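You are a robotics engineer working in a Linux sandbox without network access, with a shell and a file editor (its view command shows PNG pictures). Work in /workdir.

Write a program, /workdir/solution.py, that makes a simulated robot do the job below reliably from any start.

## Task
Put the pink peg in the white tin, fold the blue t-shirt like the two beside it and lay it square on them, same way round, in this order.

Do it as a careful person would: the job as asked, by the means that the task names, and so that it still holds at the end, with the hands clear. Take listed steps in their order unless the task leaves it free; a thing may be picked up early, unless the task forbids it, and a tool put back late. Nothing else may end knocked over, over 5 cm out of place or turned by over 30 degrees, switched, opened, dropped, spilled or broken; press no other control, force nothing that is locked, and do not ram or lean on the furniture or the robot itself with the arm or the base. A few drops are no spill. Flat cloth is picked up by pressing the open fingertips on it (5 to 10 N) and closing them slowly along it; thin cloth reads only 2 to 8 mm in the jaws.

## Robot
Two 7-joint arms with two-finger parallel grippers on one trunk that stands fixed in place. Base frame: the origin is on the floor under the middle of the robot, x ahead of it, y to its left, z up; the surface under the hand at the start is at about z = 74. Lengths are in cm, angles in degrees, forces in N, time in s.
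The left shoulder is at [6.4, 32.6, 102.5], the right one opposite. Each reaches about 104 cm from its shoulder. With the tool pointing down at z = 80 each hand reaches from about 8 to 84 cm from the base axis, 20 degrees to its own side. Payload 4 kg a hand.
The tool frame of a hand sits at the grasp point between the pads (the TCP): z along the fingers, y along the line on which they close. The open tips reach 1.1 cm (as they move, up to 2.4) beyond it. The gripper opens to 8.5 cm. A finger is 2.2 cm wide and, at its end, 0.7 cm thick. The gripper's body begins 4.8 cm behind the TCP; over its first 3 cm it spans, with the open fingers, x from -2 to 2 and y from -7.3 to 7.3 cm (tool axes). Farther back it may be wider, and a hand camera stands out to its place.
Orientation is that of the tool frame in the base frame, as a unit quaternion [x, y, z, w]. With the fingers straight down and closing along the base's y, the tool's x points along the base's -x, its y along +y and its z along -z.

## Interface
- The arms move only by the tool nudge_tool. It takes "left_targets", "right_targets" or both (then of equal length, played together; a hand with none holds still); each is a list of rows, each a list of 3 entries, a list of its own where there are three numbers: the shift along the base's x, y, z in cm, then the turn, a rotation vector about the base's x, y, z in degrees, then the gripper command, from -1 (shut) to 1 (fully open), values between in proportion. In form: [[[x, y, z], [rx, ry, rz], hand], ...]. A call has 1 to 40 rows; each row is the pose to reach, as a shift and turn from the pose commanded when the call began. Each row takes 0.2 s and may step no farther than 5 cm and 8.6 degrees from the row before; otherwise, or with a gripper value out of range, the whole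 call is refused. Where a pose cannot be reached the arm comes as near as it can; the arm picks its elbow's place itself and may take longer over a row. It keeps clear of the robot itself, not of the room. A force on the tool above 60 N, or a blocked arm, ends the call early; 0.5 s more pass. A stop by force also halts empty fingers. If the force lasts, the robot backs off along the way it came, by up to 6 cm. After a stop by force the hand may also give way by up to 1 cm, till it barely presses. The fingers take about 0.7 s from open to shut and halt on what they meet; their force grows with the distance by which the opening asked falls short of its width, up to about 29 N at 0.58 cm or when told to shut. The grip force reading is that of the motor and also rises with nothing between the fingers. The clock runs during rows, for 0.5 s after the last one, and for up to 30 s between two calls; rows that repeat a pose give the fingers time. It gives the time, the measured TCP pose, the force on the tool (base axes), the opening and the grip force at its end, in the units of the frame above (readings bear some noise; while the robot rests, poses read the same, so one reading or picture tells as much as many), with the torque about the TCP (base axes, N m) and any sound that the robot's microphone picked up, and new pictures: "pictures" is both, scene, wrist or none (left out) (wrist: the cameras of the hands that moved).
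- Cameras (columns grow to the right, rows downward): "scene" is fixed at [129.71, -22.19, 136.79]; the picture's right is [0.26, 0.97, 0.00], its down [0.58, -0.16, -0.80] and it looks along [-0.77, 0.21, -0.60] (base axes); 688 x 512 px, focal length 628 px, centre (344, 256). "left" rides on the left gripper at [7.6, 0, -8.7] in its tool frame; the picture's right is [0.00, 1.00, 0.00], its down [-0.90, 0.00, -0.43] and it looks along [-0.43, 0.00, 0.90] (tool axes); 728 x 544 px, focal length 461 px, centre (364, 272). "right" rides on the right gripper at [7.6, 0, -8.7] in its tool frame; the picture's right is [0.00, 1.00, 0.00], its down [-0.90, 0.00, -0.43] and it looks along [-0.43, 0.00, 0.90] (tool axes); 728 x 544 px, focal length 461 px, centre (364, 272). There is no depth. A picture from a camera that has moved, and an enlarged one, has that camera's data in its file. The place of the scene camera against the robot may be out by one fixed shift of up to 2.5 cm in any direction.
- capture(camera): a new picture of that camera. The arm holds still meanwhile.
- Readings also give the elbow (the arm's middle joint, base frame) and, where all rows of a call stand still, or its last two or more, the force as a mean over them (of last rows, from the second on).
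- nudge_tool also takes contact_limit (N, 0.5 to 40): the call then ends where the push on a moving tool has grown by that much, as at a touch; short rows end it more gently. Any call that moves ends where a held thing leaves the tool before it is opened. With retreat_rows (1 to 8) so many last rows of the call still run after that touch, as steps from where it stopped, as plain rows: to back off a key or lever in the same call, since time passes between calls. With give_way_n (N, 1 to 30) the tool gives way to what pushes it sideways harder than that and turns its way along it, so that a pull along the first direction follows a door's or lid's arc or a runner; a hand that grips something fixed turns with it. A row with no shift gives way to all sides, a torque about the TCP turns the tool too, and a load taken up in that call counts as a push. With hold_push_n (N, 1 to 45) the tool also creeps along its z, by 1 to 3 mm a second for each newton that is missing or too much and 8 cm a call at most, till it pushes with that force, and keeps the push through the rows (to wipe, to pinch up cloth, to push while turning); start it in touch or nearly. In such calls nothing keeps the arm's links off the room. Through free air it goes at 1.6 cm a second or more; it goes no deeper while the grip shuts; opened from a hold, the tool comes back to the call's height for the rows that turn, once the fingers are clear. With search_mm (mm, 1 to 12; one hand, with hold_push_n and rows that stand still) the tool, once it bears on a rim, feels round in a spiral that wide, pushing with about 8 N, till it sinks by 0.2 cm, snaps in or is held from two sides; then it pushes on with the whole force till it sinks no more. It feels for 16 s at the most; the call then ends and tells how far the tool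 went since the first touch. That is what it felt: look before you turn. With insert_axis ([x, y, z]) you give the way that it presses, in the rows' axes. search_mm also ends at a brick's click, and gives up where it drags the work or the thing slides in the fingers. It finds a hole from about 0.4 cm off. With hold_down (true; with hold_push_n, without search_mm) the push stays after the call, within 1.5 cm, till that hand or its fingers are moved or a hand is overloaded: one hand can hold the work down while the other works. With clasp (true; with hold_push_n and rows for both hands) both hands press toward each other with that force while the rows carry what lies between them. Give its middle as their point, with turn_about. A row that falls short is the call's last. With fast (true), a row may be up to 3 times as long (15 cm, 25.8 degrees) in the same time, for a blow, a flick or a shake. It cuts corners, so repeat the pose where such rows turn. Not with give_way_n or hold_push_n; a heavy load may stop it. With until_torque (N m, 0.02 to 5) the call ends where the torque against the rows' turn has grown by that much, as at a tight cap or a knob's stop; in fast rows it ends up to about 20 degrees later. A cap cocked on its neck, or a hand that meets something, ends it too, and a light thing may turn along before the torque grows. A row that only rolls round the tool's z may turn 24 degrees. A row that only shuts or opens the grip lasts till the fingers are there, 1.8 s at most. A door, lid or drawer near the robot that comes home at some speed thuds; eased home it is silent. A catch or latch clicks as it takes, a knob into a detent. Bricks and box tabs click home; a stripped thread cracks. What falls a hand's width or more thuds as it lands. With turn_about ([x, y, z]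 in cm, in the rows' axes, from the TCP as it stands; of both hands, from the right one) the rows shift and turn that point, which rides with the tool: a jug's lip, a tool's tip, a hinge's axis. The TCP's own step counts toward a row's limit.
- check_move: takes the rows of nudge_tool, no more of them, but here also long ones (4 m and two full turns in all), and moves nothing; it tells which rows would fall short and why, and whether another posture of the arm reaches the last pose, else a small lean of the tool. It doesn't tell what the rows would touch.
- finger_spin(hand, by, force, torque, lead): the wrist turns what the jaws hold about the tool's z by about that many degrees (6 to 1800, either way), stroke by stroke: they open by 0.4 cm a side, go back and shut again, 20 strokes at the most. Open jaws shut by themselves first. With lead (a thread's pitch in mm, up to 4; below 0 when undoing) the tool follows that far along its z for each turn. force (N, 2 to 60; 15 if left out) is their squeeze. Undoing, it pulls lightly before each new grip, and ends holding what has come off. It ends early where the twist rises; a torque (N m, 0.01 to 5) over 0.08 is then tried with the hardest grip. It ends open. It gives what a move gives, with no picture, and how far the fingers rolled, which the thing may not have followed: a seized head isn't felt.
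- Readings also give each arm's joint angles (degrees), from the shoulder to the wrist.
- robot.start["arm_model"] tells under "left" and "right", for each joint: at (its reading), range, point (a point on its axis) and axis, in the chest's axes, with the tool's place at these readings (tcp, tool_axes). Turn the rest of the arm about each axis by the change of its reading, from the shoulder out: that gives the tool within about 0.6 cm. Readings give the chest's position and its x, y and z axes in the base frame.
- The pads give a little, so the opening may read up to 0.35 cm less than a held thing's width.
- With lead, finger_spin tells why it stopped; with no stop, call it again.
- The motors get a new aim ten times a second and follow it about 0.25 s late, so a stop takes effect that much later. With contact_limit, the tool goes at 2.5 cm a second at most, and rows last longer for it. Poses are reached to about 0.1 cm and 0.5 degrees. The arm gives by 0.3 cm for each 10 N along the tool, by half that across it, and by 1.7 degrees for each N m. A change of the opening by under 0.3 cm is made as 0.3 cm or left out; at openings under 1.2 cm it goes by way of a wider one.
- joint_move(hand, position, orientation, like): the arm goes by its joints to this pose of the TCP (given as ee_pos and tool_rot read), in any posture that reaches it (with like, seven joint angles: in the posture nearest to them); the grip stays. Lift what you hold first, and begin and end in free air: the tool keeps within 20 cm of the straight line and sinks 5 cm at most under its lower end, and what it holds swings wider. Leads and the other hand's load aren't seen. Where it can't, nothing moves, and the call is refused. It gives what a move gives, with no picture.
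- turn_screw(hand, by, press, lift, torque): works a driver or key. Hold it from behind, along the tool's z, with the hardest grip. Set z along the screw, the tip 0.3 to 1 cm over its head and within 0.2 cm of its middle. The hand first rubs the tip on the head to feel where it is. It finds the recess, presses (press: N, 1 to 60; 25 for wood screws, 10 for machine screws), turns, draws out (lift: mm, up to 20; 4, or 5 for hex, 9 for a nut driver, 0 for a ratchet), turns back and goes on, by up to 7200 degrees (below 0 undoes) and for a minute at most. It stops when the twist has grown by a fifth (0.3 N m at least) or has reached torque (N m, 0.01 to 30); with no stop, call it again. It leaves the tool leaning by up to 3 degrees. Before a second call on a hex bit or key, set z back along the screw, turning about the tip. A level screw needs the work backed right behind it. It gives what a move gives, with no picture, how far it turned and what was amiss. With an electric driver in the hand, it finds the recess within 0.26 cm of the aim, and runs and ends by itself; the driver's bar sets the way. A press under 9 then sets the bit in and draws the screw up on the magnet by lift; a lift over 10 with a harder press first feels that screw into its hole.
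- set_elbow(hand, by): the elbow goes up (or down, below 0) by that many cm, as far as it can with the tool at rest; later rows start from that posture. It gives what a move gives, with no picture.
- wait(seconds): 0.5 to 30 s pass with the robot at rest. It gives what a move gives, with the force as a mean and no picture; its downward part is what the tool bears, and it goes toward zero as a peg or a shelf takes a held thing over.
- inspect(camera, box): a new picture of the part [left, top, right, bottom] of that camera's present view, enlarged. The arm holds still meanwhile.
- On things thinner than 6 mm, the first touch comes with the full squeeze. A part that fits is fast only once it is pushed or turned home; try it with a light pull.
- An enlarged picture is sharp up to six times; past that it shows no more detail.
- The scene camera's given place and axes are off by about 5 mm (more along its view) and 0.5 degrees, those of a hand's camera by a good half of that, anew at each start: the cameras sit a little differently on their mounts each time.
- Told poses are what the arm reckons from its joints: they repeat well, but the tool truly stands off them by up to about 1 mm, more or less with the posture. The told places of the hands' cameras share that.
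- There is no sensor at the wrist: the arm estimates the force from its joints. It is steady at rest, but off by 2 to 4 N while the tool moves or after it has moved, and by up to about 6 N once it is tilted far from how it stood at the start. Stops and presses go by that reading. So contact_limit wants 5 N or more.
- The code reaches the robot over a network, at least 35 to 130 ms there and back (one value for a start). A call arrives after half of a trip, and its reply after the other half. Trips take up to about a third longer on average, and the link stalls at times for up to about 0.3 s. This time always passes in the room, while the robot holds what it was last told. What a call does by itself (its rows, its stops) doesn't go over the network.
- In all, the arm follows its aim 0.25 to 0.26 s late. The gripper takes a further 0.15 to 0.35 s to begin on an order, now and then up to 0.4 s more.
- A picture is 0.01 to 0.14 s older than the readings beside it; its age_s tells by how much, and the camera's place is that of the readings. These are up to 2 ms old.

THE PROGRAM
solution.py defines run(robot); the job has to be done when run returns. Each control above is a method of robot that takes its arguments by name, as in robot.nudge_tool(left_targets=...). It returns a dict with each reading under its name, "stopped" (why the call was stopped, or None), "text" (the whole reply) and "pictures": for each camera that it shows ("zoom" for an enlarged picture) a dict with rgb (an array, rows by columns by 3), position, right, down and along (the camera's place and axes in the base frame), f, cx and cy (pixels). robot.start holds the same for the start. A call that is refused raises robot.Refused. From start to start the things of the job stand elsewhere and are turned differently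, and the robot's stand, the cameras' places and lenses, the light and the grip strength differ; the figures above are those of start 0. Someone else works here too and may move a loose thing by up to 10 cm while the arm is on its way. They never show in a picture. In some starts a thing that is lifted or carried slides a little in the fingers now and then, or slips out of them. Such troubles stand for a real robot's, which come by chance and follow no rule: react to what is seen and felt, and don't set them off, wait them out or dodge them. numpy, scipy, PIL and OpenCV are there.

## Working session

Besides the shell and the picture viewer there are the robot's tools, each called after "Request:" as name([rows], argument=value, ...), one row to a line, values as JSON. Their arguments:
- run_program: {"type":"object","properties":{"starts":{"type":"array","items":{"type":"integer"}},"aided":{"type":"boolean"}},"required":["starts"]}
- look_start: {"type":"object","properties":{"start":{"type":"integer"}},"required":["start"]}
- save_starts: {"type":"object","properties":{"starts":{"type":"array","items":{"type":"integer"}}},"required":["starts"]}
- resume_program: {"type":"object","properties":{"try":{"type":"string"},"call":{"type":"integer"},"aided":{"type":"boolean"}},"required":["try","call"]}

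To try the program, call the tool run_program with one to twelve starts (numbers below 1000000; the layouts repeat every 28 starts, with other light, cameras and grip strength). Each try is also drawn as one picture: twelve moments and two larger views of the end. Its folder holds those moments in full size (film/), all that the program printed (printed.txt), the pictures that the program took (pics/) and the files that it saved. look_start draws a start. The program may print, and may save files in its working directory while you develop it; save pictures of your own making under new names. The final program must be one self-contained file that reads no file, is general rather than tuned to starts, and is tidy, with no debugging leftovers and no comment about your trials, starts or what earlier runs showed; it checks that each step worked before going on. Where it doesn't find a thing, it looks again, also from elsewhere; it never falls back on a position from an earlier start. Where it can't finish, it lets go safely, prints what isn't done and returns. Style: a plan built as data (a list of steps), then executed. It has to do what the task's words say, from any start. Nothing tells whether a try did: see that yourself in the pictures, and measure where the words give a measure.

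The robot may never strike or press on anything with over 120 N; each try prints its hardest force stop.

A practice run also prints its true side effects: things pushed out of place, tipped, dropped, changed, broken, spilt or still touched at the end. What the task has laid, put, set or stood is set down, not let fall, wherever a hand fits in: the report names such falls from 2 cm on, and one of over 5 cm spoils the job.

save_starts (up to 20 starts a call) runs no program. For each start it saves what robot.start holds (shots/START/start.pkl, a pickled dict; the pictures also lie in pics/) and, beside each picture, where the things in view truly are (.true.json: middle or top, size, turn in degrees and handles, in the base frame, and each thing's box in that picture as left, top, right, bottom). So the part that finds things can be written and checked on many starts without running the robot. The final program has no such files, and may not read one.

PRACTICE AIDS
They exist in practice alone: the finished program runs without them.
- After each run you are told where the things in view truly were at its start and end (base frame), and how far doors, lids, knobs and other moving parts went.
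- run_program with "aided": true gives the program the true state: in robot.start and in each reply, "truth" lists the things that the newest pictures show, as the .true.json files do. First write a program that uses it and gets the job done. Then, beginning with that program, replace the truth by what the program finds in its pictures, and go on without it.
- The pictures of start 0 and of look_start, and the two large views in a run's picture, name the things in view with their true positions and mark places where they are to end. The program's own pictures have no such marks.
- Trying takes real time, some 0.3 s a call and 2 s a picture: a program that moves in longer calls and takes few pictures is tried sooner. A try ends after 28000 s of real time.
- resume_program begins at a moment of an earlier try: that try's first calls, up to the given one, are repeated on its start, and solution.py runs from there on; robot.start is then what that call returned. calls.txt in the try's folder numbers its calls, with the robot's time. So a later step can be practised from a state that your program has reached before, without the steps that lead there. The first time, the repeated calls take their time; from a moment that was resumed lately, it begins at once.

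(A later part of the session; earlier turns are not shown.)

View /workdir/view/a.png

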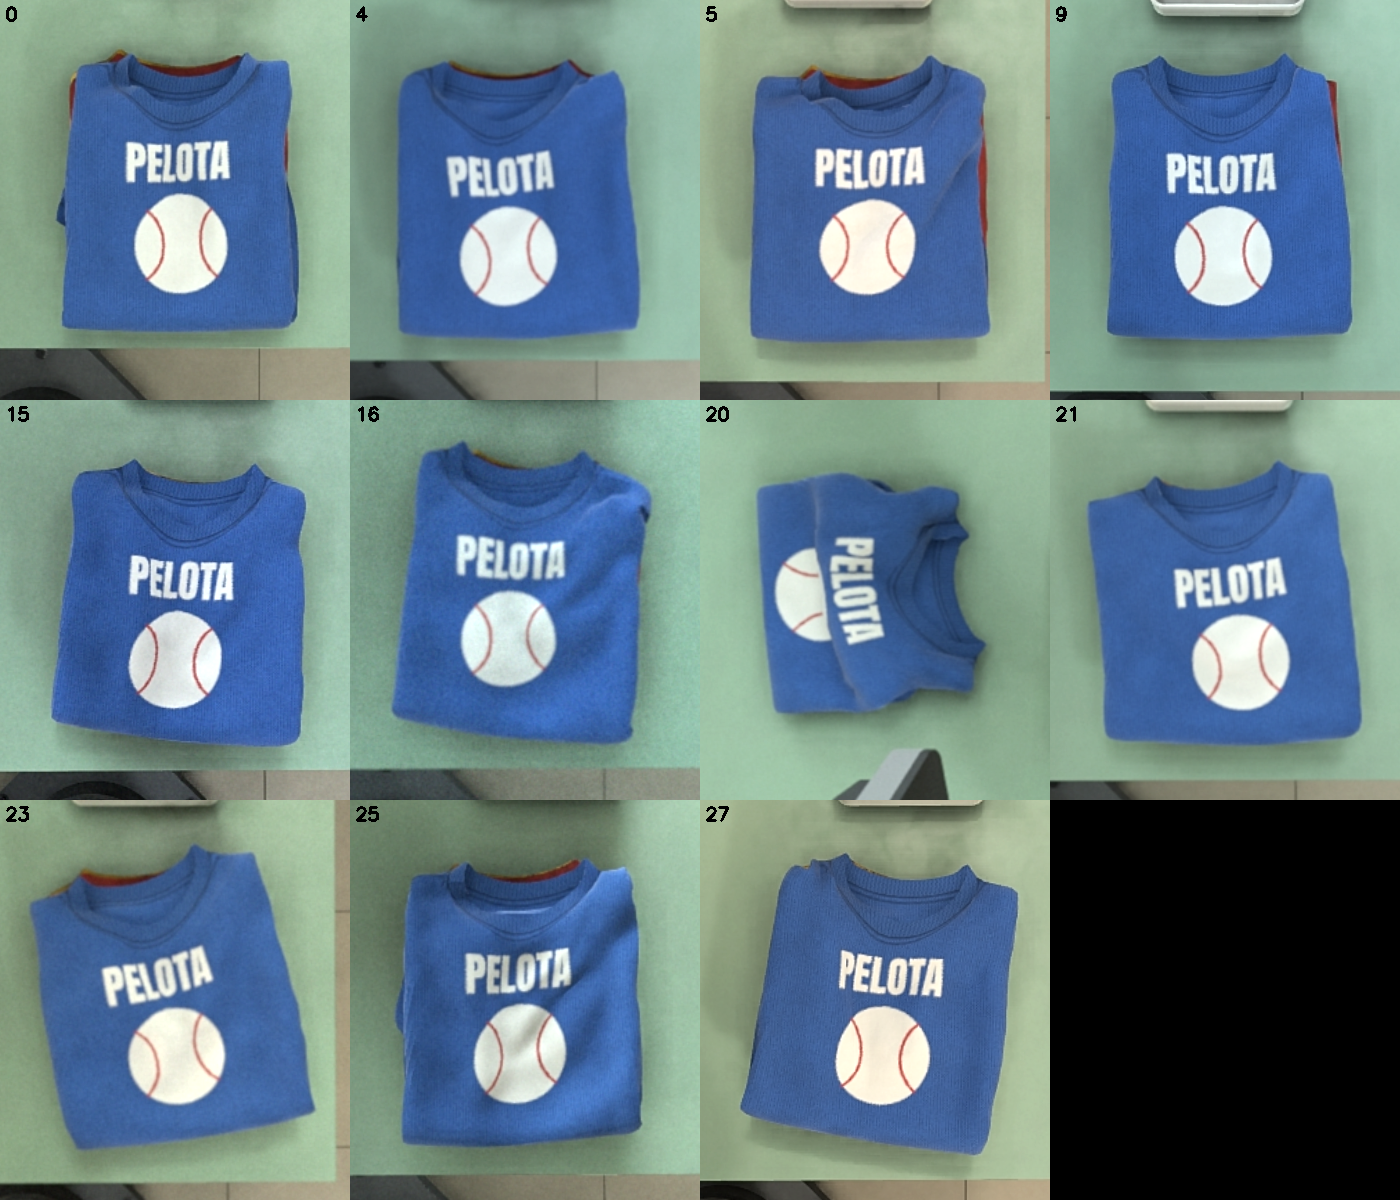

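```bash
cd /workdir && ls && cat src/p1_base.py
```

```text
dev
pics
runs
shots
solution.py
src
src_009
start0
view
"""Puts the pink peg in the white tin, folds the blue t-shirt and lays it on the pile.

Lengths are in cm and angles in degrees, in the robot's base frame. A heading is an
angle about the vertical, from x toward y. A lean is a horizontal vector: its length
is the tool's tilt, its direction the way the fingers point.
"""
from collections import namedtuple

import cv2
import numpy as np
from scipy.spatial.transform import Rotation

HANDS = ('left', 'right')
SIDE = {'left': 1, 'right': -1}
SHOULDER = {'left': np.array([6.4, 32.6, 102.5]), 'right': np.array([6.4, -32.6, 102.5])}
UPPER_ARM, FOREARM = 42.1, 31.4
WRIST_TO_TIP = 33.25
TCP_TO_TIP = 2.3
TIP_TO_CAMERA = np.array([7.6, 0.0, -11.0])
CAMERA_PITCH = 25.5
OPEN = 8.5
UPRIGHT = np.zeros(2)
HOME_POSTURE = [-38, 20, -52, 86, 20, 70, -20]

TABLE = 74.0
TABLE_TINT = (-0.19, -0.14)
OVERHEAD = 56.0
TABLE_VIEWS = [(52, 28), (46, -6), (62, -28), (64, 8), (42, 38), (42, -32), (66, 38)]
RIGHT_HAND_LIMIT = 10.0
CARRY_HEIGHT = 8.0
PEG_LENGTH, PEG_HEIGHT = 7.4, 1.5
TIN_SIZE, TIN_HEIGHT, TIN_FLOOR = (13.0, 9.0), 3.0, 0.4
PILE_HEIGHT = 4.2


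class Setback(Exception):
    """A step did not work out."""


# ---------------------------------------------------------------- geometry

Pose = namedtuple('Pose', 'tip heading lean opening', defaults=(UPRIGHT, None))
Box = namedtuple('Box', 'centre heading length width')
Corner = namedtuple('Corner', 'point before after')


def unit(heading):
    return np.array([np.cos(np.radians(heading)), np.sin(np.radians(heading))])


def heading_of(vector):
    return float(np.degrees(np.arctan2(vector[1], vector[0])))


def wrap(angle, period=360.0, about=0.0):
    """The equivalent of an angle that lies nearest to `about`."""
    return (angle - about + period / 2) % period - period / 2 + about


def distance(a, b):
    return float(np.linalg.norm(np.asarray(a) - b))


def blend(start, end, share):
    return start + share * (end - start)


def arc(count):
    """Points along a half circle: the share of the way across, and of the height."""
    angles = np.linspace(0, np.pi, count + 1)[1:]
    return list(zip((1 - np.cos(angles)) / 2, np.sin(angles)))


def above(xy, height):
    return np.array([xy[0], xy[1], TABLE + height])


def attitude(heading, lean):
    """The tool's rotation: fingers down, the camera toward `heading`, the jaws closing across it."""
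    tilt = Rotation.from_rotvec([lean[1], -lean[0], 0.0], degrees=True)
    return tilt * Rotation.from_euler('xz', [180.0, heading], degrees=True)


def reach(hand, tip, heading, lean=UPRIGHT, opening=None, level=False):
    """The pose at `tip` with the least extra lean that the arm needs to get there.

    With `level`, a lean that keeps both fingertips at one height is preferred.
    """
    steps = np.arange(-70.0, 70.1, 1.0)
    ahead, across = (grid.ravel() for grid in np.meshgrid(steps, steps))
    leans = lean + np.outer(ahead, unit(heading)) + np.outer(across, unit(heading + 90))
    tilt = np.radians(np.linalg.norm(leans, axis=1))
    fingers = np.c_[np.radians(leans) * np.sinc(tilt / np.pi)[:, None], -np.cos(tilt)]
    wrist = tip - WRIST_TO_TIP * fingers - SHOULDER[hand]
    span = np.linalg.norm(wrist, axis=1)
    droop = np.arccos(np.clip((span ** 2 + FOREARM ** 2 - UPPER_ARM ** 2) / (2 * span * FOREARM), -1, 1))
    slope = np.arcsin(wrist[:, 2] / span) - droop
    outward = wrist[:, :2] / np.linalg.norm(wrist[:, :2], axis=1)[:, None]
    forearm = np.c_[outward * np.cos(slope)[:, None], np.sin(slope)]
    bend = np.degrees(np.arccos(np.clip((forearm * fingers).sum(axis=1), -1, 1)))
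    inward_bend = np.degrees(slope - np.arctan2(fingers[:, 2], (fingers[:, :2] * outward).sum(axis=1)))
    excess = (np.maximum(span - (71.0 if level else 70.0), 0) + np.maximum(27.0 - span, 0)
              + np.maximum(bend - 108.0, 0) / 4 + np.maximum(13.0 - wrap(inward_bend), 0) / 4)
    cost = np.hypot(ahead, across * (3.0 if level else 1.0)) + 100 * excess
    return Pose(np.asarray(tip, float), heading, leans[np.argmin(cost)], opening)


def upright_margin(hand, xy):
    """How far within the reach of an upright tool a point on the table lies."""
    return 70.0 - distance(above(xy, WRIST_TO_TIP), SHOULDER[hand])


class Frame:
    """Axes on the table: u runs along `heading`, v to the right of it."""

    def __init__(self, origin, heading):
        self.origin, self.heading = np.asarray(origin, float), heading
        self.axes = np.array([unit(heading), unit(heading - 90)])

    def xy(self, u, v):
        return self.origin + np.array([u, v]) @ self.axes

    def uv(self, points):
        return ((np.asarray(points) - self.origin) @ self.axes.T).T

    def along(self, line):
        """The frame whose u runs along a line, given by its slope and offset in this one."""
        return Frame(self.xy(0, line[1]), self.heading - np.degrees(np.arctan(line[0])))


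def bounding_box(points):
    """The smallest rectangle round the points, its heading along its longer side."""
    centre, (a, b), angle = cv2.minAreaRect(np.asarray(points, np.float32))
    return Box(np.array(centre), wrap(angle + (0 if a >= b else 90), 180), max(a, b), min(a, b))


def fit_line(u, v):
    """Slope and offset of the line that most of the points follow."""
    if len(u) < 10:
        raise Setback('an edge of the t-shirt is not where it should be')
    keep = np.ones(len(u), bool)
    for _ in range(4):
        line = np.polyfit(u[keep], v[keep], 1)
        error = np.abs(v - np.polyval(line, u))
        keep = error <= max(0.2, 2 * np.median(error))
    return line


# ---------------------------------------------------------------- pictures

class View:
    """A picture from a hand camera, sorted by colour."""

    def __init__(self, picture, offset, opening):
        self.axes = np.array([picture['right'], picture['down'], picture['along']], float)
        self.position = picture['position'] + offset @ self.axes[:2]
        self.focal, self.middle = picture['f'], np.array([picture['cx'], picture['cy']])
        self.seen = self._clear_of_fingers(picture['rgb'].shape[:2], opening)

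        tone = np.log(cv2.GaussianBlur(picture['rgb'].astype(np.float32), (0, 0), 0.9) + 4)
        red, blue = tone[..., 0] - tone[..., 1], tone[..., 2] - tone[..., 1]
        plain = (np.abs(red) < 0.4) & (np.abs(blue) < 0.35)
        greenish = self.seen & plain & (red + blue < -0.17)
        if greenish.mean() > 0.03:
            red = red - np.median(red[greenish]) + TABLE_TINT[0]
            blue = blue - np.median(blue[greenish]) + TABLE_TINT[1]
        green = red + blue < sum(TABLE_TINT) + 0.15
        self.colours = {
            'blue': (blue - red > 0.4) & (blue > 0.16) & (red < 0),
            'pink': (red > 0.22) & (blue > 0.04),
            'red': (red > 0.4) & (blue < 0.04) & (blue > -0.4),
            'table': plain & green & (red < -0.03),
            'white': plain & ~green,
        }

    @staticmethod
    def _clear_of_fingers(shape, opening):
        rows, columns = np.indices(shape)
        aside, below = np.abs(columns - shape[1] / 2), rows - shape[0] / 2 - 32 - 0.36 * opening ** 2
        inner = 20.0 * opening - 24 + 0.5 * np.maximum(below - 85, 0)
        outer = 20.0 * opening + 50 + 0.9 * below + 1.5 * np.maximum(below - 110, 0)
        return ~((below > 0) & (aside > inner) & (aside < outer))

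    def on_plane(self, pixels, height):
        rays = np.c_[(pixels - self.middle) / self.focal, np.ones(len(pixels))] @ self.axes
        return self.position[:2] + rays[:, :2] * ((TABLE + height - self.position[2]) / rays[:, 2:])

    def shows(self, colour, points, height=0.0):
        """For each point, whether the picture shows that colour there."""
        local = (np.c_[points, np.full(len(points), TABLE + height)] - self.position) @ self.axes.T
        column, row = np.rint(self.middle + self.focal * local[:, :2] / local[:, 2:]).astype(int).T
        inside = (row >= 0) & (row < self.seen.shape[0]) & (column >= 0) & (column < self.seen.shape[1])
        return inside & (self.colours[colour] & self.seen)[row * inside, column * inside]

    def middle_of(self, colour):
        """The middle of all that shows in a colour, whole or not; None if there is little of it."""
        mask = cv2.erode((self.colours[colour] & self.seen).astype(np.uint8), np.ones((5, 5)))
        return self.on_plane(np.c_[columns, rows], 1.0).mean(axis=0) if len(rows) > 60 else None

    def patches(self, colour, height, speck=3, join=3):
        """Outlines (anticlockwise) of the patches of a colour that are wholly in view, largest first."""
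        mask = (self.colours[colour] & self.seen).astype(np.uint8)
        mask = cv2.morphologyEx(mask, cv2.MORPH_OPEN, np.ones((speck, speck)))
        mask = cv2.morphologyEx(mask, cv2.MORPH_CLOSE, np.ones((join, join)))
        inner = cv2.erode(self.seen.astype(np.uint8), np.ones((3, 3)), borderValue=0)
        contours = cv2.findContours(mask, cv2.RETR_EXTERNAL, cv2.CHAIN_APPROX_NONE)[0]
        whole = [c[:, 0] for c in contours if len(c) > 20 and inner[c[:, 0, 1], c[:, 0, 0]].mean() > 0.98]
        return sorted((self.on_plane(c, height) for c in whole), key=area, reverse=True)


def area(outline):
    return cv2.contourArea(outline.astype(np.float32))


def centroid(outline):
    moments = cv2.moments(outline.astype(np.float32))
    return np.array([moments['m10'], moments['m01']]) / moments['m00']


def find_peg(view):
    for outline in view.patches('pink', 0.8 * PEG_HEIGHT, join=7):
        box = bounding_box(outline)
        if 3.0 < box.length < 1.4 * PEG_LENGTH and 0.8 < box.width < 4.0 and area(outline) > 3:
            return box
    return None


def peg_centroid(view):
    peg = find_peg(view)
    outlines = view.patches('pink', 0.8 * PEG_HEIGHT, join=7)
    return peg and min((centroid(cv2.convexHull(outline.astype(np.float32))) for outline in outlines),
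                       key=lambda middle: distance(middle, peg.centre))


def find_tin(view):
    for outline in view.patches('white', TIN_HEIGHT, speck=9, join=5):
        box = bounding_box(outline)
        if (np.abs(np.subtract(box[2:], TIN_SIZE)) < 1.8).all() and area(outline) > 0.7 * box.length * box.width:
            return box
    return None


def find_pile(view):
    """The top shirt of the pile, its heading toward the collar: the print lies nearer the fold."""
    for outline in view.patches('red', PILE_HEIGHT - 0.4):
        box = bounding_box(outline)
        if 17 < box.length < 30 and 14 < box.width < 24 and area(outline) > 0.8 * box.length * box.width:
            frame = Frame(box.centre, box.heading)
            spots = np.array([frame.xy(u, v) for u in np.arange(-9, 9.1, 0.5) for v in np.arange(-3, 3.1, 0.5)])
            printed = spots[~view.shows('red', spots, PILE_HEIGHT)]
            backward = len(printed) > 0 and frame.uv(printed)[0].mean() > 0
            return box._replace(heading=wrap(box.heading + 180 * backward))
    return None


def find_shirt(view):
    """The outline of the blue t-shirt."""
    outlines = view.patches('blue', 0.4, join=5)
    return outlines[0] if outlines and area(outlines[0]) > 150 else None


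def corners_of(outline):
    """The corners of an outline and the turn at each of them, positive where it bulges."""
    corners = cv2.approxPolyDP(outline.astype(np.float32), 0.6, True)[:, 0].astype(float)
    edges = np.roll(corners, -1, axis=0) - corners
    headings = np.array([heading_of(edge) for edge in edges])
    return corners, wrap(headings - np.roll(headings, 1))


def sharp_corner(outline, corner):
    """Where the straight edges on both sides of a corner meet, and their headings away from it."""
    outline = np.roll(outline, -np.argmin(np.linalg.norm(outline - corner, axis=1)), axis=0)
    edges = []
    for points in (outline[::-1], outline):
        away = np.linalg.norm(points - corner, axis=1)
        points = points[np.argmax(away > 1.2):max(np.argmax(away > 5.0), 3)]
        middle = points.mean(axis=0)
        direction = np.linalg.svd(points - middle)[2][0]
        edges.append((middle, direction * np.sign(direction @ (middle - corner))))
    (a, before), (b, after) = edges
    point = a + before * np.linalg.lstsq(np.c_[before, -after], b - a, rcond=None)[0][0]
    return Corner(point if distance(point, corner) < 1.2 else corner, heading_of(before), heading_of(after))


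def free_side(outline):
    """The hem corner and the sleeve tip of a side of the shirt that lies free, or None.

    Going anticlockwise, such a side shows the hem corner, the side seam, the hollow of the
    armpit, and the two corners of the cuff, of which the second is the sleeve tip.
    """
    corners, turns = corners_of(outline)
    count, found = len(corners), []
    sharp = [i for i in range(count) if turns[i] > 42]
    for n, first in enumerate(sharp):
        hem, tip = sharp[n - 1], sharp[(n + 1) % len(sharp)]
        between = [(hem + k) % count for k in range(1, (first - hem) % count)]
        if not between:
            continue
        cuff = distance(corners[first], corners[tip])
        seam = max(distance(corners[hem], corners[i]) for i in between)
        if 4 < cuff < 13 and 12 < seam < 30 and turns[between].sum() < -35:
            found.append((abs(cuff - 10) + abs(turns[hem] - 90) / 10 - seam / 5, hem, tip))
    if not found:
        return None
    _, hem, tip = min(found)
    return sharp_corner(outline, corners[hem]), sharp_corner(outline, corners[tip])


def outline_of(box):
    frame = Frame(box.centre, box.heading)
    return np.array([frame.xy(u * box.length / 2, v * box.width / 2) for u, v in ((1, 1), (1, -1), (-1, -1), (-1, 1))])


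def still_there(view, colour, outline, height, xy):
    """Whether a close look shows a thing round the point `xy` as its outline has it."""
    steps = np.arange(-7, 7.1, 0.5)
    spots = xy + np.array([(a, b) for a in steps for b in steps])
    depth = np.array([cv2.pointPolygonTest(outline.astype(np.float32), tuple(spot), True) for spot in spots])
    bare = view.shows('table', spots[depth > 1.2], height).sum()
    covered = view.shows(colour, spots[depth < -3.0], height).sum() if colour else 0
    return bare + covered < 20


def find_table_edge(view):
    """The x of the table's near edge."""
    xs = np.arange(15.0, 60.0, 0.5)
    edges = []
    for y in view.position[1] + np.arange(-14.0, 14.1, 2.0):
        green = view.shows('table', np.c_[xs, np.full(len(xs), y)])
        runs = np.convolve(green, np.ones(4), 'valid') == 4
        if runs.any():
            edges.append(xs[np.argmax(runs)])
    return float(np.percentile(edges, 25)) if len(edges) > 4 else None


def find_free_spot(view):
    """The most open place on the table that lies well within the reach of both hands."""
    xs, ys = np.arange(20, 80, 0.5), np.arange(-40, 40, 0.5)
    spots = np.stack(np.meshgrid(xs, ys, indexing='ij'), axis=-1).reshape(-1, 2)
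    free = (view.shows('table', spots) | view.shows('pink', spots)).reshape(len(xs), len(ys))
    free = cv2.medianBlur(np.pad(free, 1).astype(np.uint8), 3)
    room = 0.5 * cv2.distanceTransform(free, cv2.DIST_L2, 5)[1:-1, 1:-1].ravel()
    usable = [i for i in np.flatnonzero((room > 4.5) & (spots[:, 1] < RIGHT_HAND_LIMIT - 2))
              if min(upright_margin(hand, spots[i]) for hand in HANDS) > 0.5]
    if not usable:
        return None
    return spots[max(usable, key=lambda i: min(room[i], 7.5) - 0.03 * abs(spots[i, 1] + 4))]


# ---------------------------------------------------------------- arms

class Arms:
    """Moves the fingertips of both hands and takes their pictures."""

    def __init__(self, robot):
        self.robot, self.reading = robot, robot.start
        self.opening = {hand: min(self.width(hand), OPEN) for hand in HANDS}
        self.heading = dict.fromkeys(HANDS, 0.0)
        self.camera_offset = {}
        self.trail = []

    def width(self, hand):
        return self.reading[f'{hand}_gripper_width']

    def holds(self, hand):
        return self.opening[hand] == 0 and self.width(hand) > 0.08

    def pose(self, hand):
        rotation = Rotation.from_quat(self.reading[f'{hand}_tool_rot'])
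        fingers = rotation.apply([0, 0, 1])
        lean = np.degrees(np.arccos(min(-fingers[2], 1.0))) * unit(heading_of(fingers))
        heading = -heading_of((attitude(0, lean).inv() * rotation).apply([1, 0, 0]))
        return Pose(self.reading[f'{hand}_ee_pos'] + TCP_TO_TIP * fingers,
                    wrap(heading, about=self.heading[hand]), lean, self.opening[hand])

    def shifted(self, hand, shift):
        now = self.pose(hand)
        return reach(hand, now.tip + shift, now.heading, now.lean, level=True)

    def move(self, waypoints, step=4.5, rest=0, may_stop=False, **options):
        """Goes through the waypoints, each a pose by hand, both hands in step.

        Returns whether the move was stopped early, which is a setback unless `may_stop`.
        """
        hands = list(waypoints[0])
        rows = [{hand: self.pose(hand) for hand in hands}]
        for waypoint in waypoints:
            rows += self._rows_between(rows[-1], waypoint, step)
        rows += rows[-1:] * rest
        for first in range(0, len(rows) - 1, 40):
            batch = rows[first + 1:first + 41]
            targets = {f'{hand}_targets': [self._row(rows[first][hand], row[hand]) for row in batch]
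                       for hand in hands}
            self.reading = self.robot.nudge_tool(**targets, **options)
            stopped = self.reading['stopped']
            if stopped:
                gaps = [sum(distance(row[hand].tip, self.pose(hand).tip) for hand in hands) for row in batch]
                batch = batch[:np.argmin(gaps) + 1]
            self.trail += [{**{hand: self.pose(hand) for hand in HANDS}, **row} for row in batch]
            for hand, pose in batch[-1].items():
                self.opening[hand], self.heading[hand] = pose.opening, pose.heading
            if stopped and not may_stop:
                raise Setback(stopped)
            if stopped:
                return True
        return False

    @staticmethod
    def _rows_between(source, goal, step):
        ends = {hand: (a, goal[hand] if goal[hand].opening is not None else goal[hand]._replace(opening=a.opening))
                for hand, a in source.items()}
        count = max(max(distance(a.tip, b.tip) / step, np.hypot(b.heading - a.heading, distance(a.lean, b.lean)) / 7.0)
                    for a, b in ends.values())
        return [{hand: Pose(*(blend(p, q, share) for p, q in zip(a, b))) for hand, (a, b) in ends.items()}
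                for share in np.linspace(0, 1, int(count) + 2)[1:]]

    @staticmethod
    def _row(source, goal):
        before, after = attitude(source.heading, source.lean), attitude(goal.heading, goal.lean)
        shift = goal.tip - source.tip - after.apply([0, 0, TCP_TO_TIP]) + before.apply([0, 0, TCP_TO_TIP])
        turn = (after * before.inv()).as_rotvec(degrees=True)
        return [shift.tolist(), turn.tolist(), float(np.clip(2 * goal.opening / OPEN - 1, -1, 1))]

    def grip(self, hands, opening, **options):
        self.move([{hand: self.pose(hand)._replace(opening=opening) for hand in hands}], **options)
        self.trail = []

    def rise(self, hands, by, **options):
        self.move([{hand: self.shifted(hand, (0, 0, by)) for hand in hands}], **options)

    def lower_to_touch(self, hand, goal):
        """Goes down to the goal and tells whether something was met on the way."""
        return self.move([{hand: goal}], step=1.0, may_stop=True, contact_limit=6)

    def let_go(self):
        """Takes what is held back the way it came, releases it there and lifts the hands clear."""
        if self.trail and any(self.holds(hand) for hand in HANDS):
            self.move(self.trail[::-1], may_stop=True, contact_limit=20)
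        self.move([{hand: self.pose(hand)._replace(opening=min(self.width(hand) + 3, OPEN)) for hand in HANDS}],
                  may_stop=True)
        low = [hand for hand in HANDS if self.pose(hand).tip[2] < TABLE + 15]
        if low:
            self.rise(low, 12, may_stop=True)

    def go_home(self, hand):
        """Swings the arm round, by its joints, to work with the camera on the far side."""
        self.reading = self.robot.joint_move(hand=hand, position=[52, 30 * SIDE[hand], 112],
                                             orientation=attitude(0, (20, 0)).as_quat().tolist(), like=HOME_POSTURE)
        self.heading[hand] = 0.0

    def travel(self, goals, **options):
        """Takes hands through free air to their goals; a hand without one stands aside."""
        aside = {hand: Pose(above((48, 34 * SIDE[hand]), 26), 0.0, 15 * unit(0)) for hand in HANDS}
        self.move([{**aside, **goals}], **options)

    def picture(self, hand):
        picture = self.robot.capture(camera=hand)['pictures'][hand]
        return View(picture, self.camera_offset.get(hand, np.zeros(2)), self.width(hand))

    def look(self, hand, xy, heading=0.0, height=OVERHEAD, opening=OPEN):
        """Looks straight down on a point of the table."""
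        lean = CAMERA_PITCH * unit(heading)
        tip = above(xy, height) - attitude(heading, lean).apply(TIP_TO_CAMERA)
        self.travel({hand: Pose(tip, heading, lean, opening)}, rest=2)
        return self.picture(hand)

    def calibrate(self, hand, finder, xy):
        """Measures a camera's offset: a thing seems to shift when the hand turns above it."""
        views = [self.look(hand, xy, heading) for heading in (40 * SIDE[hand], -50 * SIDE[hand])]
        first, second = (finder(view) for view in views)
        if first is not None and second is not None:
            change = (views[0].axes - views[1].axes)[:2, :2].T
            offset = np.linalg.solve(change, second - first)
            if np.linalg.norm(offset) < 1.6:
                self.camera_offset[hand] = offset
```

```bash
cd /workdir && cat src/p2_peg.py && cat src/p4_plan.py && cat dev/hooks.py dev/var.py dev/build.sh
```

```text
# ---------------------------------------------------------------- finding things

class Job:
    """The arms, and what has been found out about the things on the table."""

    def __init__(self, robot):
        self.arms = Arms(robot)
        self.view = self.table_edge = self.peg = self.tin = self.pile = None
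        self.shirt = self.frame = self.widths = None

    def look_at(self, xy):
        """Looks down on a point with the hand of that side."""
        self.view = self.arms.look('left' if xy[1] > 2 else 'right', within_sight(xy))
        return self.view

    def locate(self, name, finder, near, colour=None):
        """Finds a thing: where it is expected, where some of its colour shows, then all over the table."""
        for xy in [near] + sorted(TABLE_VIEWS, key=lambda xy: distance(xy, near)):
            found = finder(self.look_at(xy))
            glimpse = None if found is not None or colour is None else self.view.middle_of(colour)
            if glimpse is not None:
                found = finder(self.look_at(glimpse - (9, 0)))
            if found is not None:
                return found
        raise Setback(f'{name} was not found')

    def locate_peg(self, near=(52, 28)):
        self.peg = self.locate('the pink peg', find_peg, near, 'pink')

    def locate_tin(self, near=(60, -28)):
        self.tin = self.locate('the white tin', find_tin, near)

    def locate_pile(self, near=(48, -28)):
        self.pile = self.locate('the pile', find_pile, near, 'red')

    def locate_shirt(self, near=(50, 10)):
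        self.shirt = self.locate('the blue t-shirt', find_shirt, near, 'blue')


def within_sight(xy):
    return np.clip(xy, (41, -42), (68, 44))


def survey(job):
    for hand in HANDS:
        job.arms.go_home(hand)
    job.locate_tin()
    job.table_edge = job.locate("the table's edge", find_table_edge, (46, -6))
    job.locate_peg()


# ---------------------------------------------------------------- the peg

def peg_within_reach(job):
    return job.peg.centre[1] < RIGHT_HAND_LIMIT and upright_margin('right', job.peg.centre) > -8


def peg_passed(job):
    job.locate_peg(job.peg.centre)
    return peg_within_reach(job)


def peg_in_tin(job):
    job.locate_peg(job.peg.centre)
    job.tin = find_tin(job.view) or job.tin
    u, v = Frame(job.tin.centre, job.tin.heading).uv(job.peg.centre)
    return abs(u) < job.tin.length / 2 - 1.5 and abs(v) < job.tin.width / 2 - 1.2


def pick_peg(job, hand):
    """Takes the peg by its sides and returns the fingertips' height above its underside."""
    arms = job.arms
    if hand not in arms.camera_offset:
        arms.calibrate(hand, peg_centroid, within_sight(job.peg.centre))
    heading = wrap(job.peg.heading, 180, heading_of(job.peg.centre - SHOULDER[hand][:2]) / 2)
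    arms.travel({hand: reach(hand, above(job.peg.centre, 10), heading, opening=OPEN, level=True)}, rest=1)
    view = arms.picture(hand)
    peg = find_peg(view)
    if peg is None or distance(peg.centre, job.peg.centre) > 2.5 or abs(wrap(peg.heading - heading, 180)) > 15:
        raise Setback('the peg is not where it was seen')
    frame = Frame(peg.centre, wrap(peg.heading, 180, heading))

    def cloth_share(along):
        jaws = [frame.xy(along + u, v) for u in np.linspace(-1.4, 1.4, 8) for v in (-2.8, -2.2, -1.6, 1.6, 2.2, 2.8)]
        return view.shows('blue', np.array(jaws), 0.4).mean()

    slack = max(peg.length / 2 - 1.2, 0)
    along = min(np.linspace(-slack, slack, 11), key=lambda a: cloth_share(a) + 0.02 * abs(a))
    clearance = 0.9 if cloth_share(along) > 0.2 else 0.35

    def pose(height):
        return reach(hand, above(frame.xy(along, 0), height), frame.heading, opening=4.4, level=True)

    arms.move([{hand: pose(6)}], rest=1)
    if arms.lower_to_touch(hand, pose(clearance)):
        arms.rise([hand], clearance + 0.2)
    arms.grip([hand], 0)
    if not 0.7 < arms.width(hand) < 3.0:
        raise Setback('the fingers did not close on the peg')
    arms.rise([hand], CARRY_HEIGHT, step=3)
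    return clearance


def hold_peg_over(job, hand, xy, heading):
    job.arms.move([{hand: reach(hand, above(xy, CARRY_HEIGHT), heading, level=True)}], rest=1)
    if not job.arms.holds(hand):
        raise Setback('the peg slipped out of the fingers')


def set_peg_down(job, hand, height):
    arms = job.arms
    xy = arms.pose(hand).tip[:2]
    arms.rise([hand], height + 3.5 - CARRY_HEIGHT, rest=1)
    arms.lower_to_touch(hand, arms.shifted(hand, (0, 0, TABLE + height - arms.pose(hand).tip[2])))
    if arms.pose(hand).tip[2] > TABLE + height + 1.8:
        raise Setback('something is in the way of the peg')
    arms.grip([hand], arms.width(hand) + 1.5)
    arms.rise([hand], 10)
    job.peg = job.peg._replace(centre=xy)


def pass_peg(job):
    """The left hand sets the peg down where the right hand, on the tin's side, can take it."""
    if peg_within_reach(job):
        return
    spot = job.locate('a free place on the table', find_free_spot, (46, -6))
    height = pick_peg(job, 'left')
    hold_peg_over(job, 'left', spot, -15)
    set_peg_down(job, 'left', height)


def put_peg_in_tin(job):
    if not peg_within_reach(job):
        return pass_peg(job)
    arms = job.arms
    height = pick_peg(job, 'right')
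    for camera_height in (26, 40, OVERHEAD):
        tin = find_tin(arms.look('right', job.tin.centre - (6, 0), height=camera_height, opening=0))
        if tin is None:
            continue
        job.tin = tin
        hold_peg_over(job, 'right', tin.centre, wrap(tin.heading, 180, 75))
        if still_there(arms.picture('right'), None, outline_of(tin), TIN_HEIGHT, tin.centre):
            return set_peg_down(job, 'right', height + TIN_FLOOR)
    raise Setback('the white tin is not where it was seen')


# ---------------------------------------------------------------- the plan

Step = namedtuple('Step', 'goal act check tries')

PLAN = [
    Step('find the tin and the peg', survey, lambda job: job.peg is not None, 2),
    Step('bring the peg within reach of the right hand', pass_peg, peg_passed, 5),
    Step('put the pink peg in the white tin', put_peg_in_tin, peg_in_tin, 6),
    Step('spread the t-shirt and fold its first side', spread_and_fold_first_side, first_side_folded, 5),
    Step('fold the second side', fold_second_side, second_side_folded, 3),
    Step('fold the t-shirt in half', fold_in_half, folded_in_half, 3),
    Step('lay the t-shirt square on the pile', lay_on_pile, lies_on_pile, 4),
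]


def attempt(job, action):
    """Runs an action or a check; after a setback, lets go safely and returns False."""
    try:
        return action(job)
    except (Setback, job.arms.robot.Refused) as setback:
        print(f'Setback: {setback}')
        job.arms.let_go()
        return False


def carry_out(job, step):
    for _ in range(step.tries):
        attempt(job, step.act)
        if attempt(job, step.check):
            return True
    return False


def run(robot):
    job = Job(robot)
    for number, step in enumerate(PLAN):
        if not carry_out(job, step):
            print('Not done: ' + '; '.join(left.goal for left in PLAN[number:]))
            return
    print('Done: the peg is in the tin and the folded t-shirt lies on the pile.')


# ================================================================ dev hooks
import os, pickle, traceback
def log(*a):
    with open('log.txt','a') as f: print(*a,file=f)
def startno(): return int(os.getcwd().split('start')[-1].split('_')[0])
TRUTH={}; TAG=['']
class Spy:
    def __init__(s,r): s.r=r; s.start=r.start; s.Refused=r.Refused; s.n=0; s.note(r.start); s.L=r.start
    def note(s,d):
        for t in d.get('truth',[]): TRUTH[t['name']]=t
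    def rep(s,k,L):
        s.n+=1; s.note(L); s.L=L
        log(f"{s.n} {k} t={L['t']:.1f}",*[f"|{h[0]} {np.round(L[h+'_ee_pos'],1).tolist()} Fz={L[h+'_contact_force'][2]} w={L[h+'_gripper_width']} j={np.round(L[h+'_joint angles']).astype(int).tolist()}".replace(', ',',') for h in HANDS],'STOP '+L['stopped'] if L['stopped'] else '', 'SHORT '+' '.join(x for x in L['text'].split('\n') if 'short' in x or 'reach' in x)[:200] if 'short' in L['text'] or 'reach' in L['text'] else '')
        return L
    def nudge_tool(s,**k): return s.rep('mv',s.r.nudge_tool(**k))
    def joint_move(s,**k): return s.rep('jm',s.r.joint_move(**k))
    def wait(s,**k): return s.rep('wait',s.r.wait(**k))
    def capture(s,camera):
        d=s.r.capture(camera=camera); s.n+=1; s.note(d); P=d['pictures'][camera]; P['w']=s.L[camera+'_gripper_width']
        name=f'{s.n:03d}_{TAG[0]}_{camera}.pkl'; pickle.dump(P,open(name,'wb')); log(s.n,'shot',name)
        t=TRUTH.get('blue t-shirt')
        if t and TAG[0][:1]=='k': log('   truth',{k:v for k,v in t.items() if k not in('box','name')}); pickle.dump(TRUTH,open('truth.pkl','wb'))
        return d
def traced(f):
    def g(*a,**k):
        r=f(*a,**k); log('   ',f.__name__,np.round(np.r_[r.centre,r[1:]],2).tolist() if isinstance(r,Box) else (np.round(r,2).tolist() if isinstance(r,np.ndarray) and r.size<5 else type(r).__name__)); return r
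    return g
for _n in('find_peg','find_tin','find_pile','find_free_spot'): globals()[_n]=traced(globals()[_n])
def tagged(f,tag):
    def g(job):
        TAG[0]=tag; log('==',tag,f.__name__)
        try: r=f(job)
        except Exception as e: log('SETBACK',repr(e)); raise
        if r is False: log('CHECK FAILED',tag)
        return r
    return g
PLAN=[s._replace(act=tagged(s.act,f'p{i}' if i<3 else f'c{i-2}'),check=tagged(s.check,f'q{i}' if i<3 else f'k{i-2}')) for i,s in enumerate(PLAN)]
_run=run
def run(robot):
    v=VAR.get(startno(),{}); K.update(v); log('VAR',v)
    _run(Spy(robot))
VAR={
 0:{}, 15:{}, 21:{}, 10:{},
 4:dict(arc1=9,arc2=.7), 9:dict(arc1=9,arc2=.7,w4=5,in4=1.5,side4=1.6),
 25:dict(pat1=1,pat2=1), 23:dict(pat2=1,pat3=1), 
 16:dict(pat1=1,pat2=1,pat3=1,hp=1.0), 27:dict(arc2=.9,hs2=1.5,span4=0,w4=5,in4=1.5,side4=1.6),
 5:dict(t4=-11.3,e4=-0.6,open4=3.0,h4=1.0), 20:dict(c=1.4,c2=1.4,dv=9,DU=30.4,dl=7.3,sl1=2.9,w3=3.5,in3=1.3),
}
cd /workdir && cat src/p1_base.py src/p2_peg.py src/p3_cloth.py src/p4_plan.py dev/hooks.py dev/var.py > solution.py && python -c "
import ast,sys; ast.parse(open('solution.py').read())
import importlib.util as u; s=u.spec_from_file_location('S','solution.py'); m=u.module_from_spec(s); s.loader.exec_module(m); print('ok')"
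```

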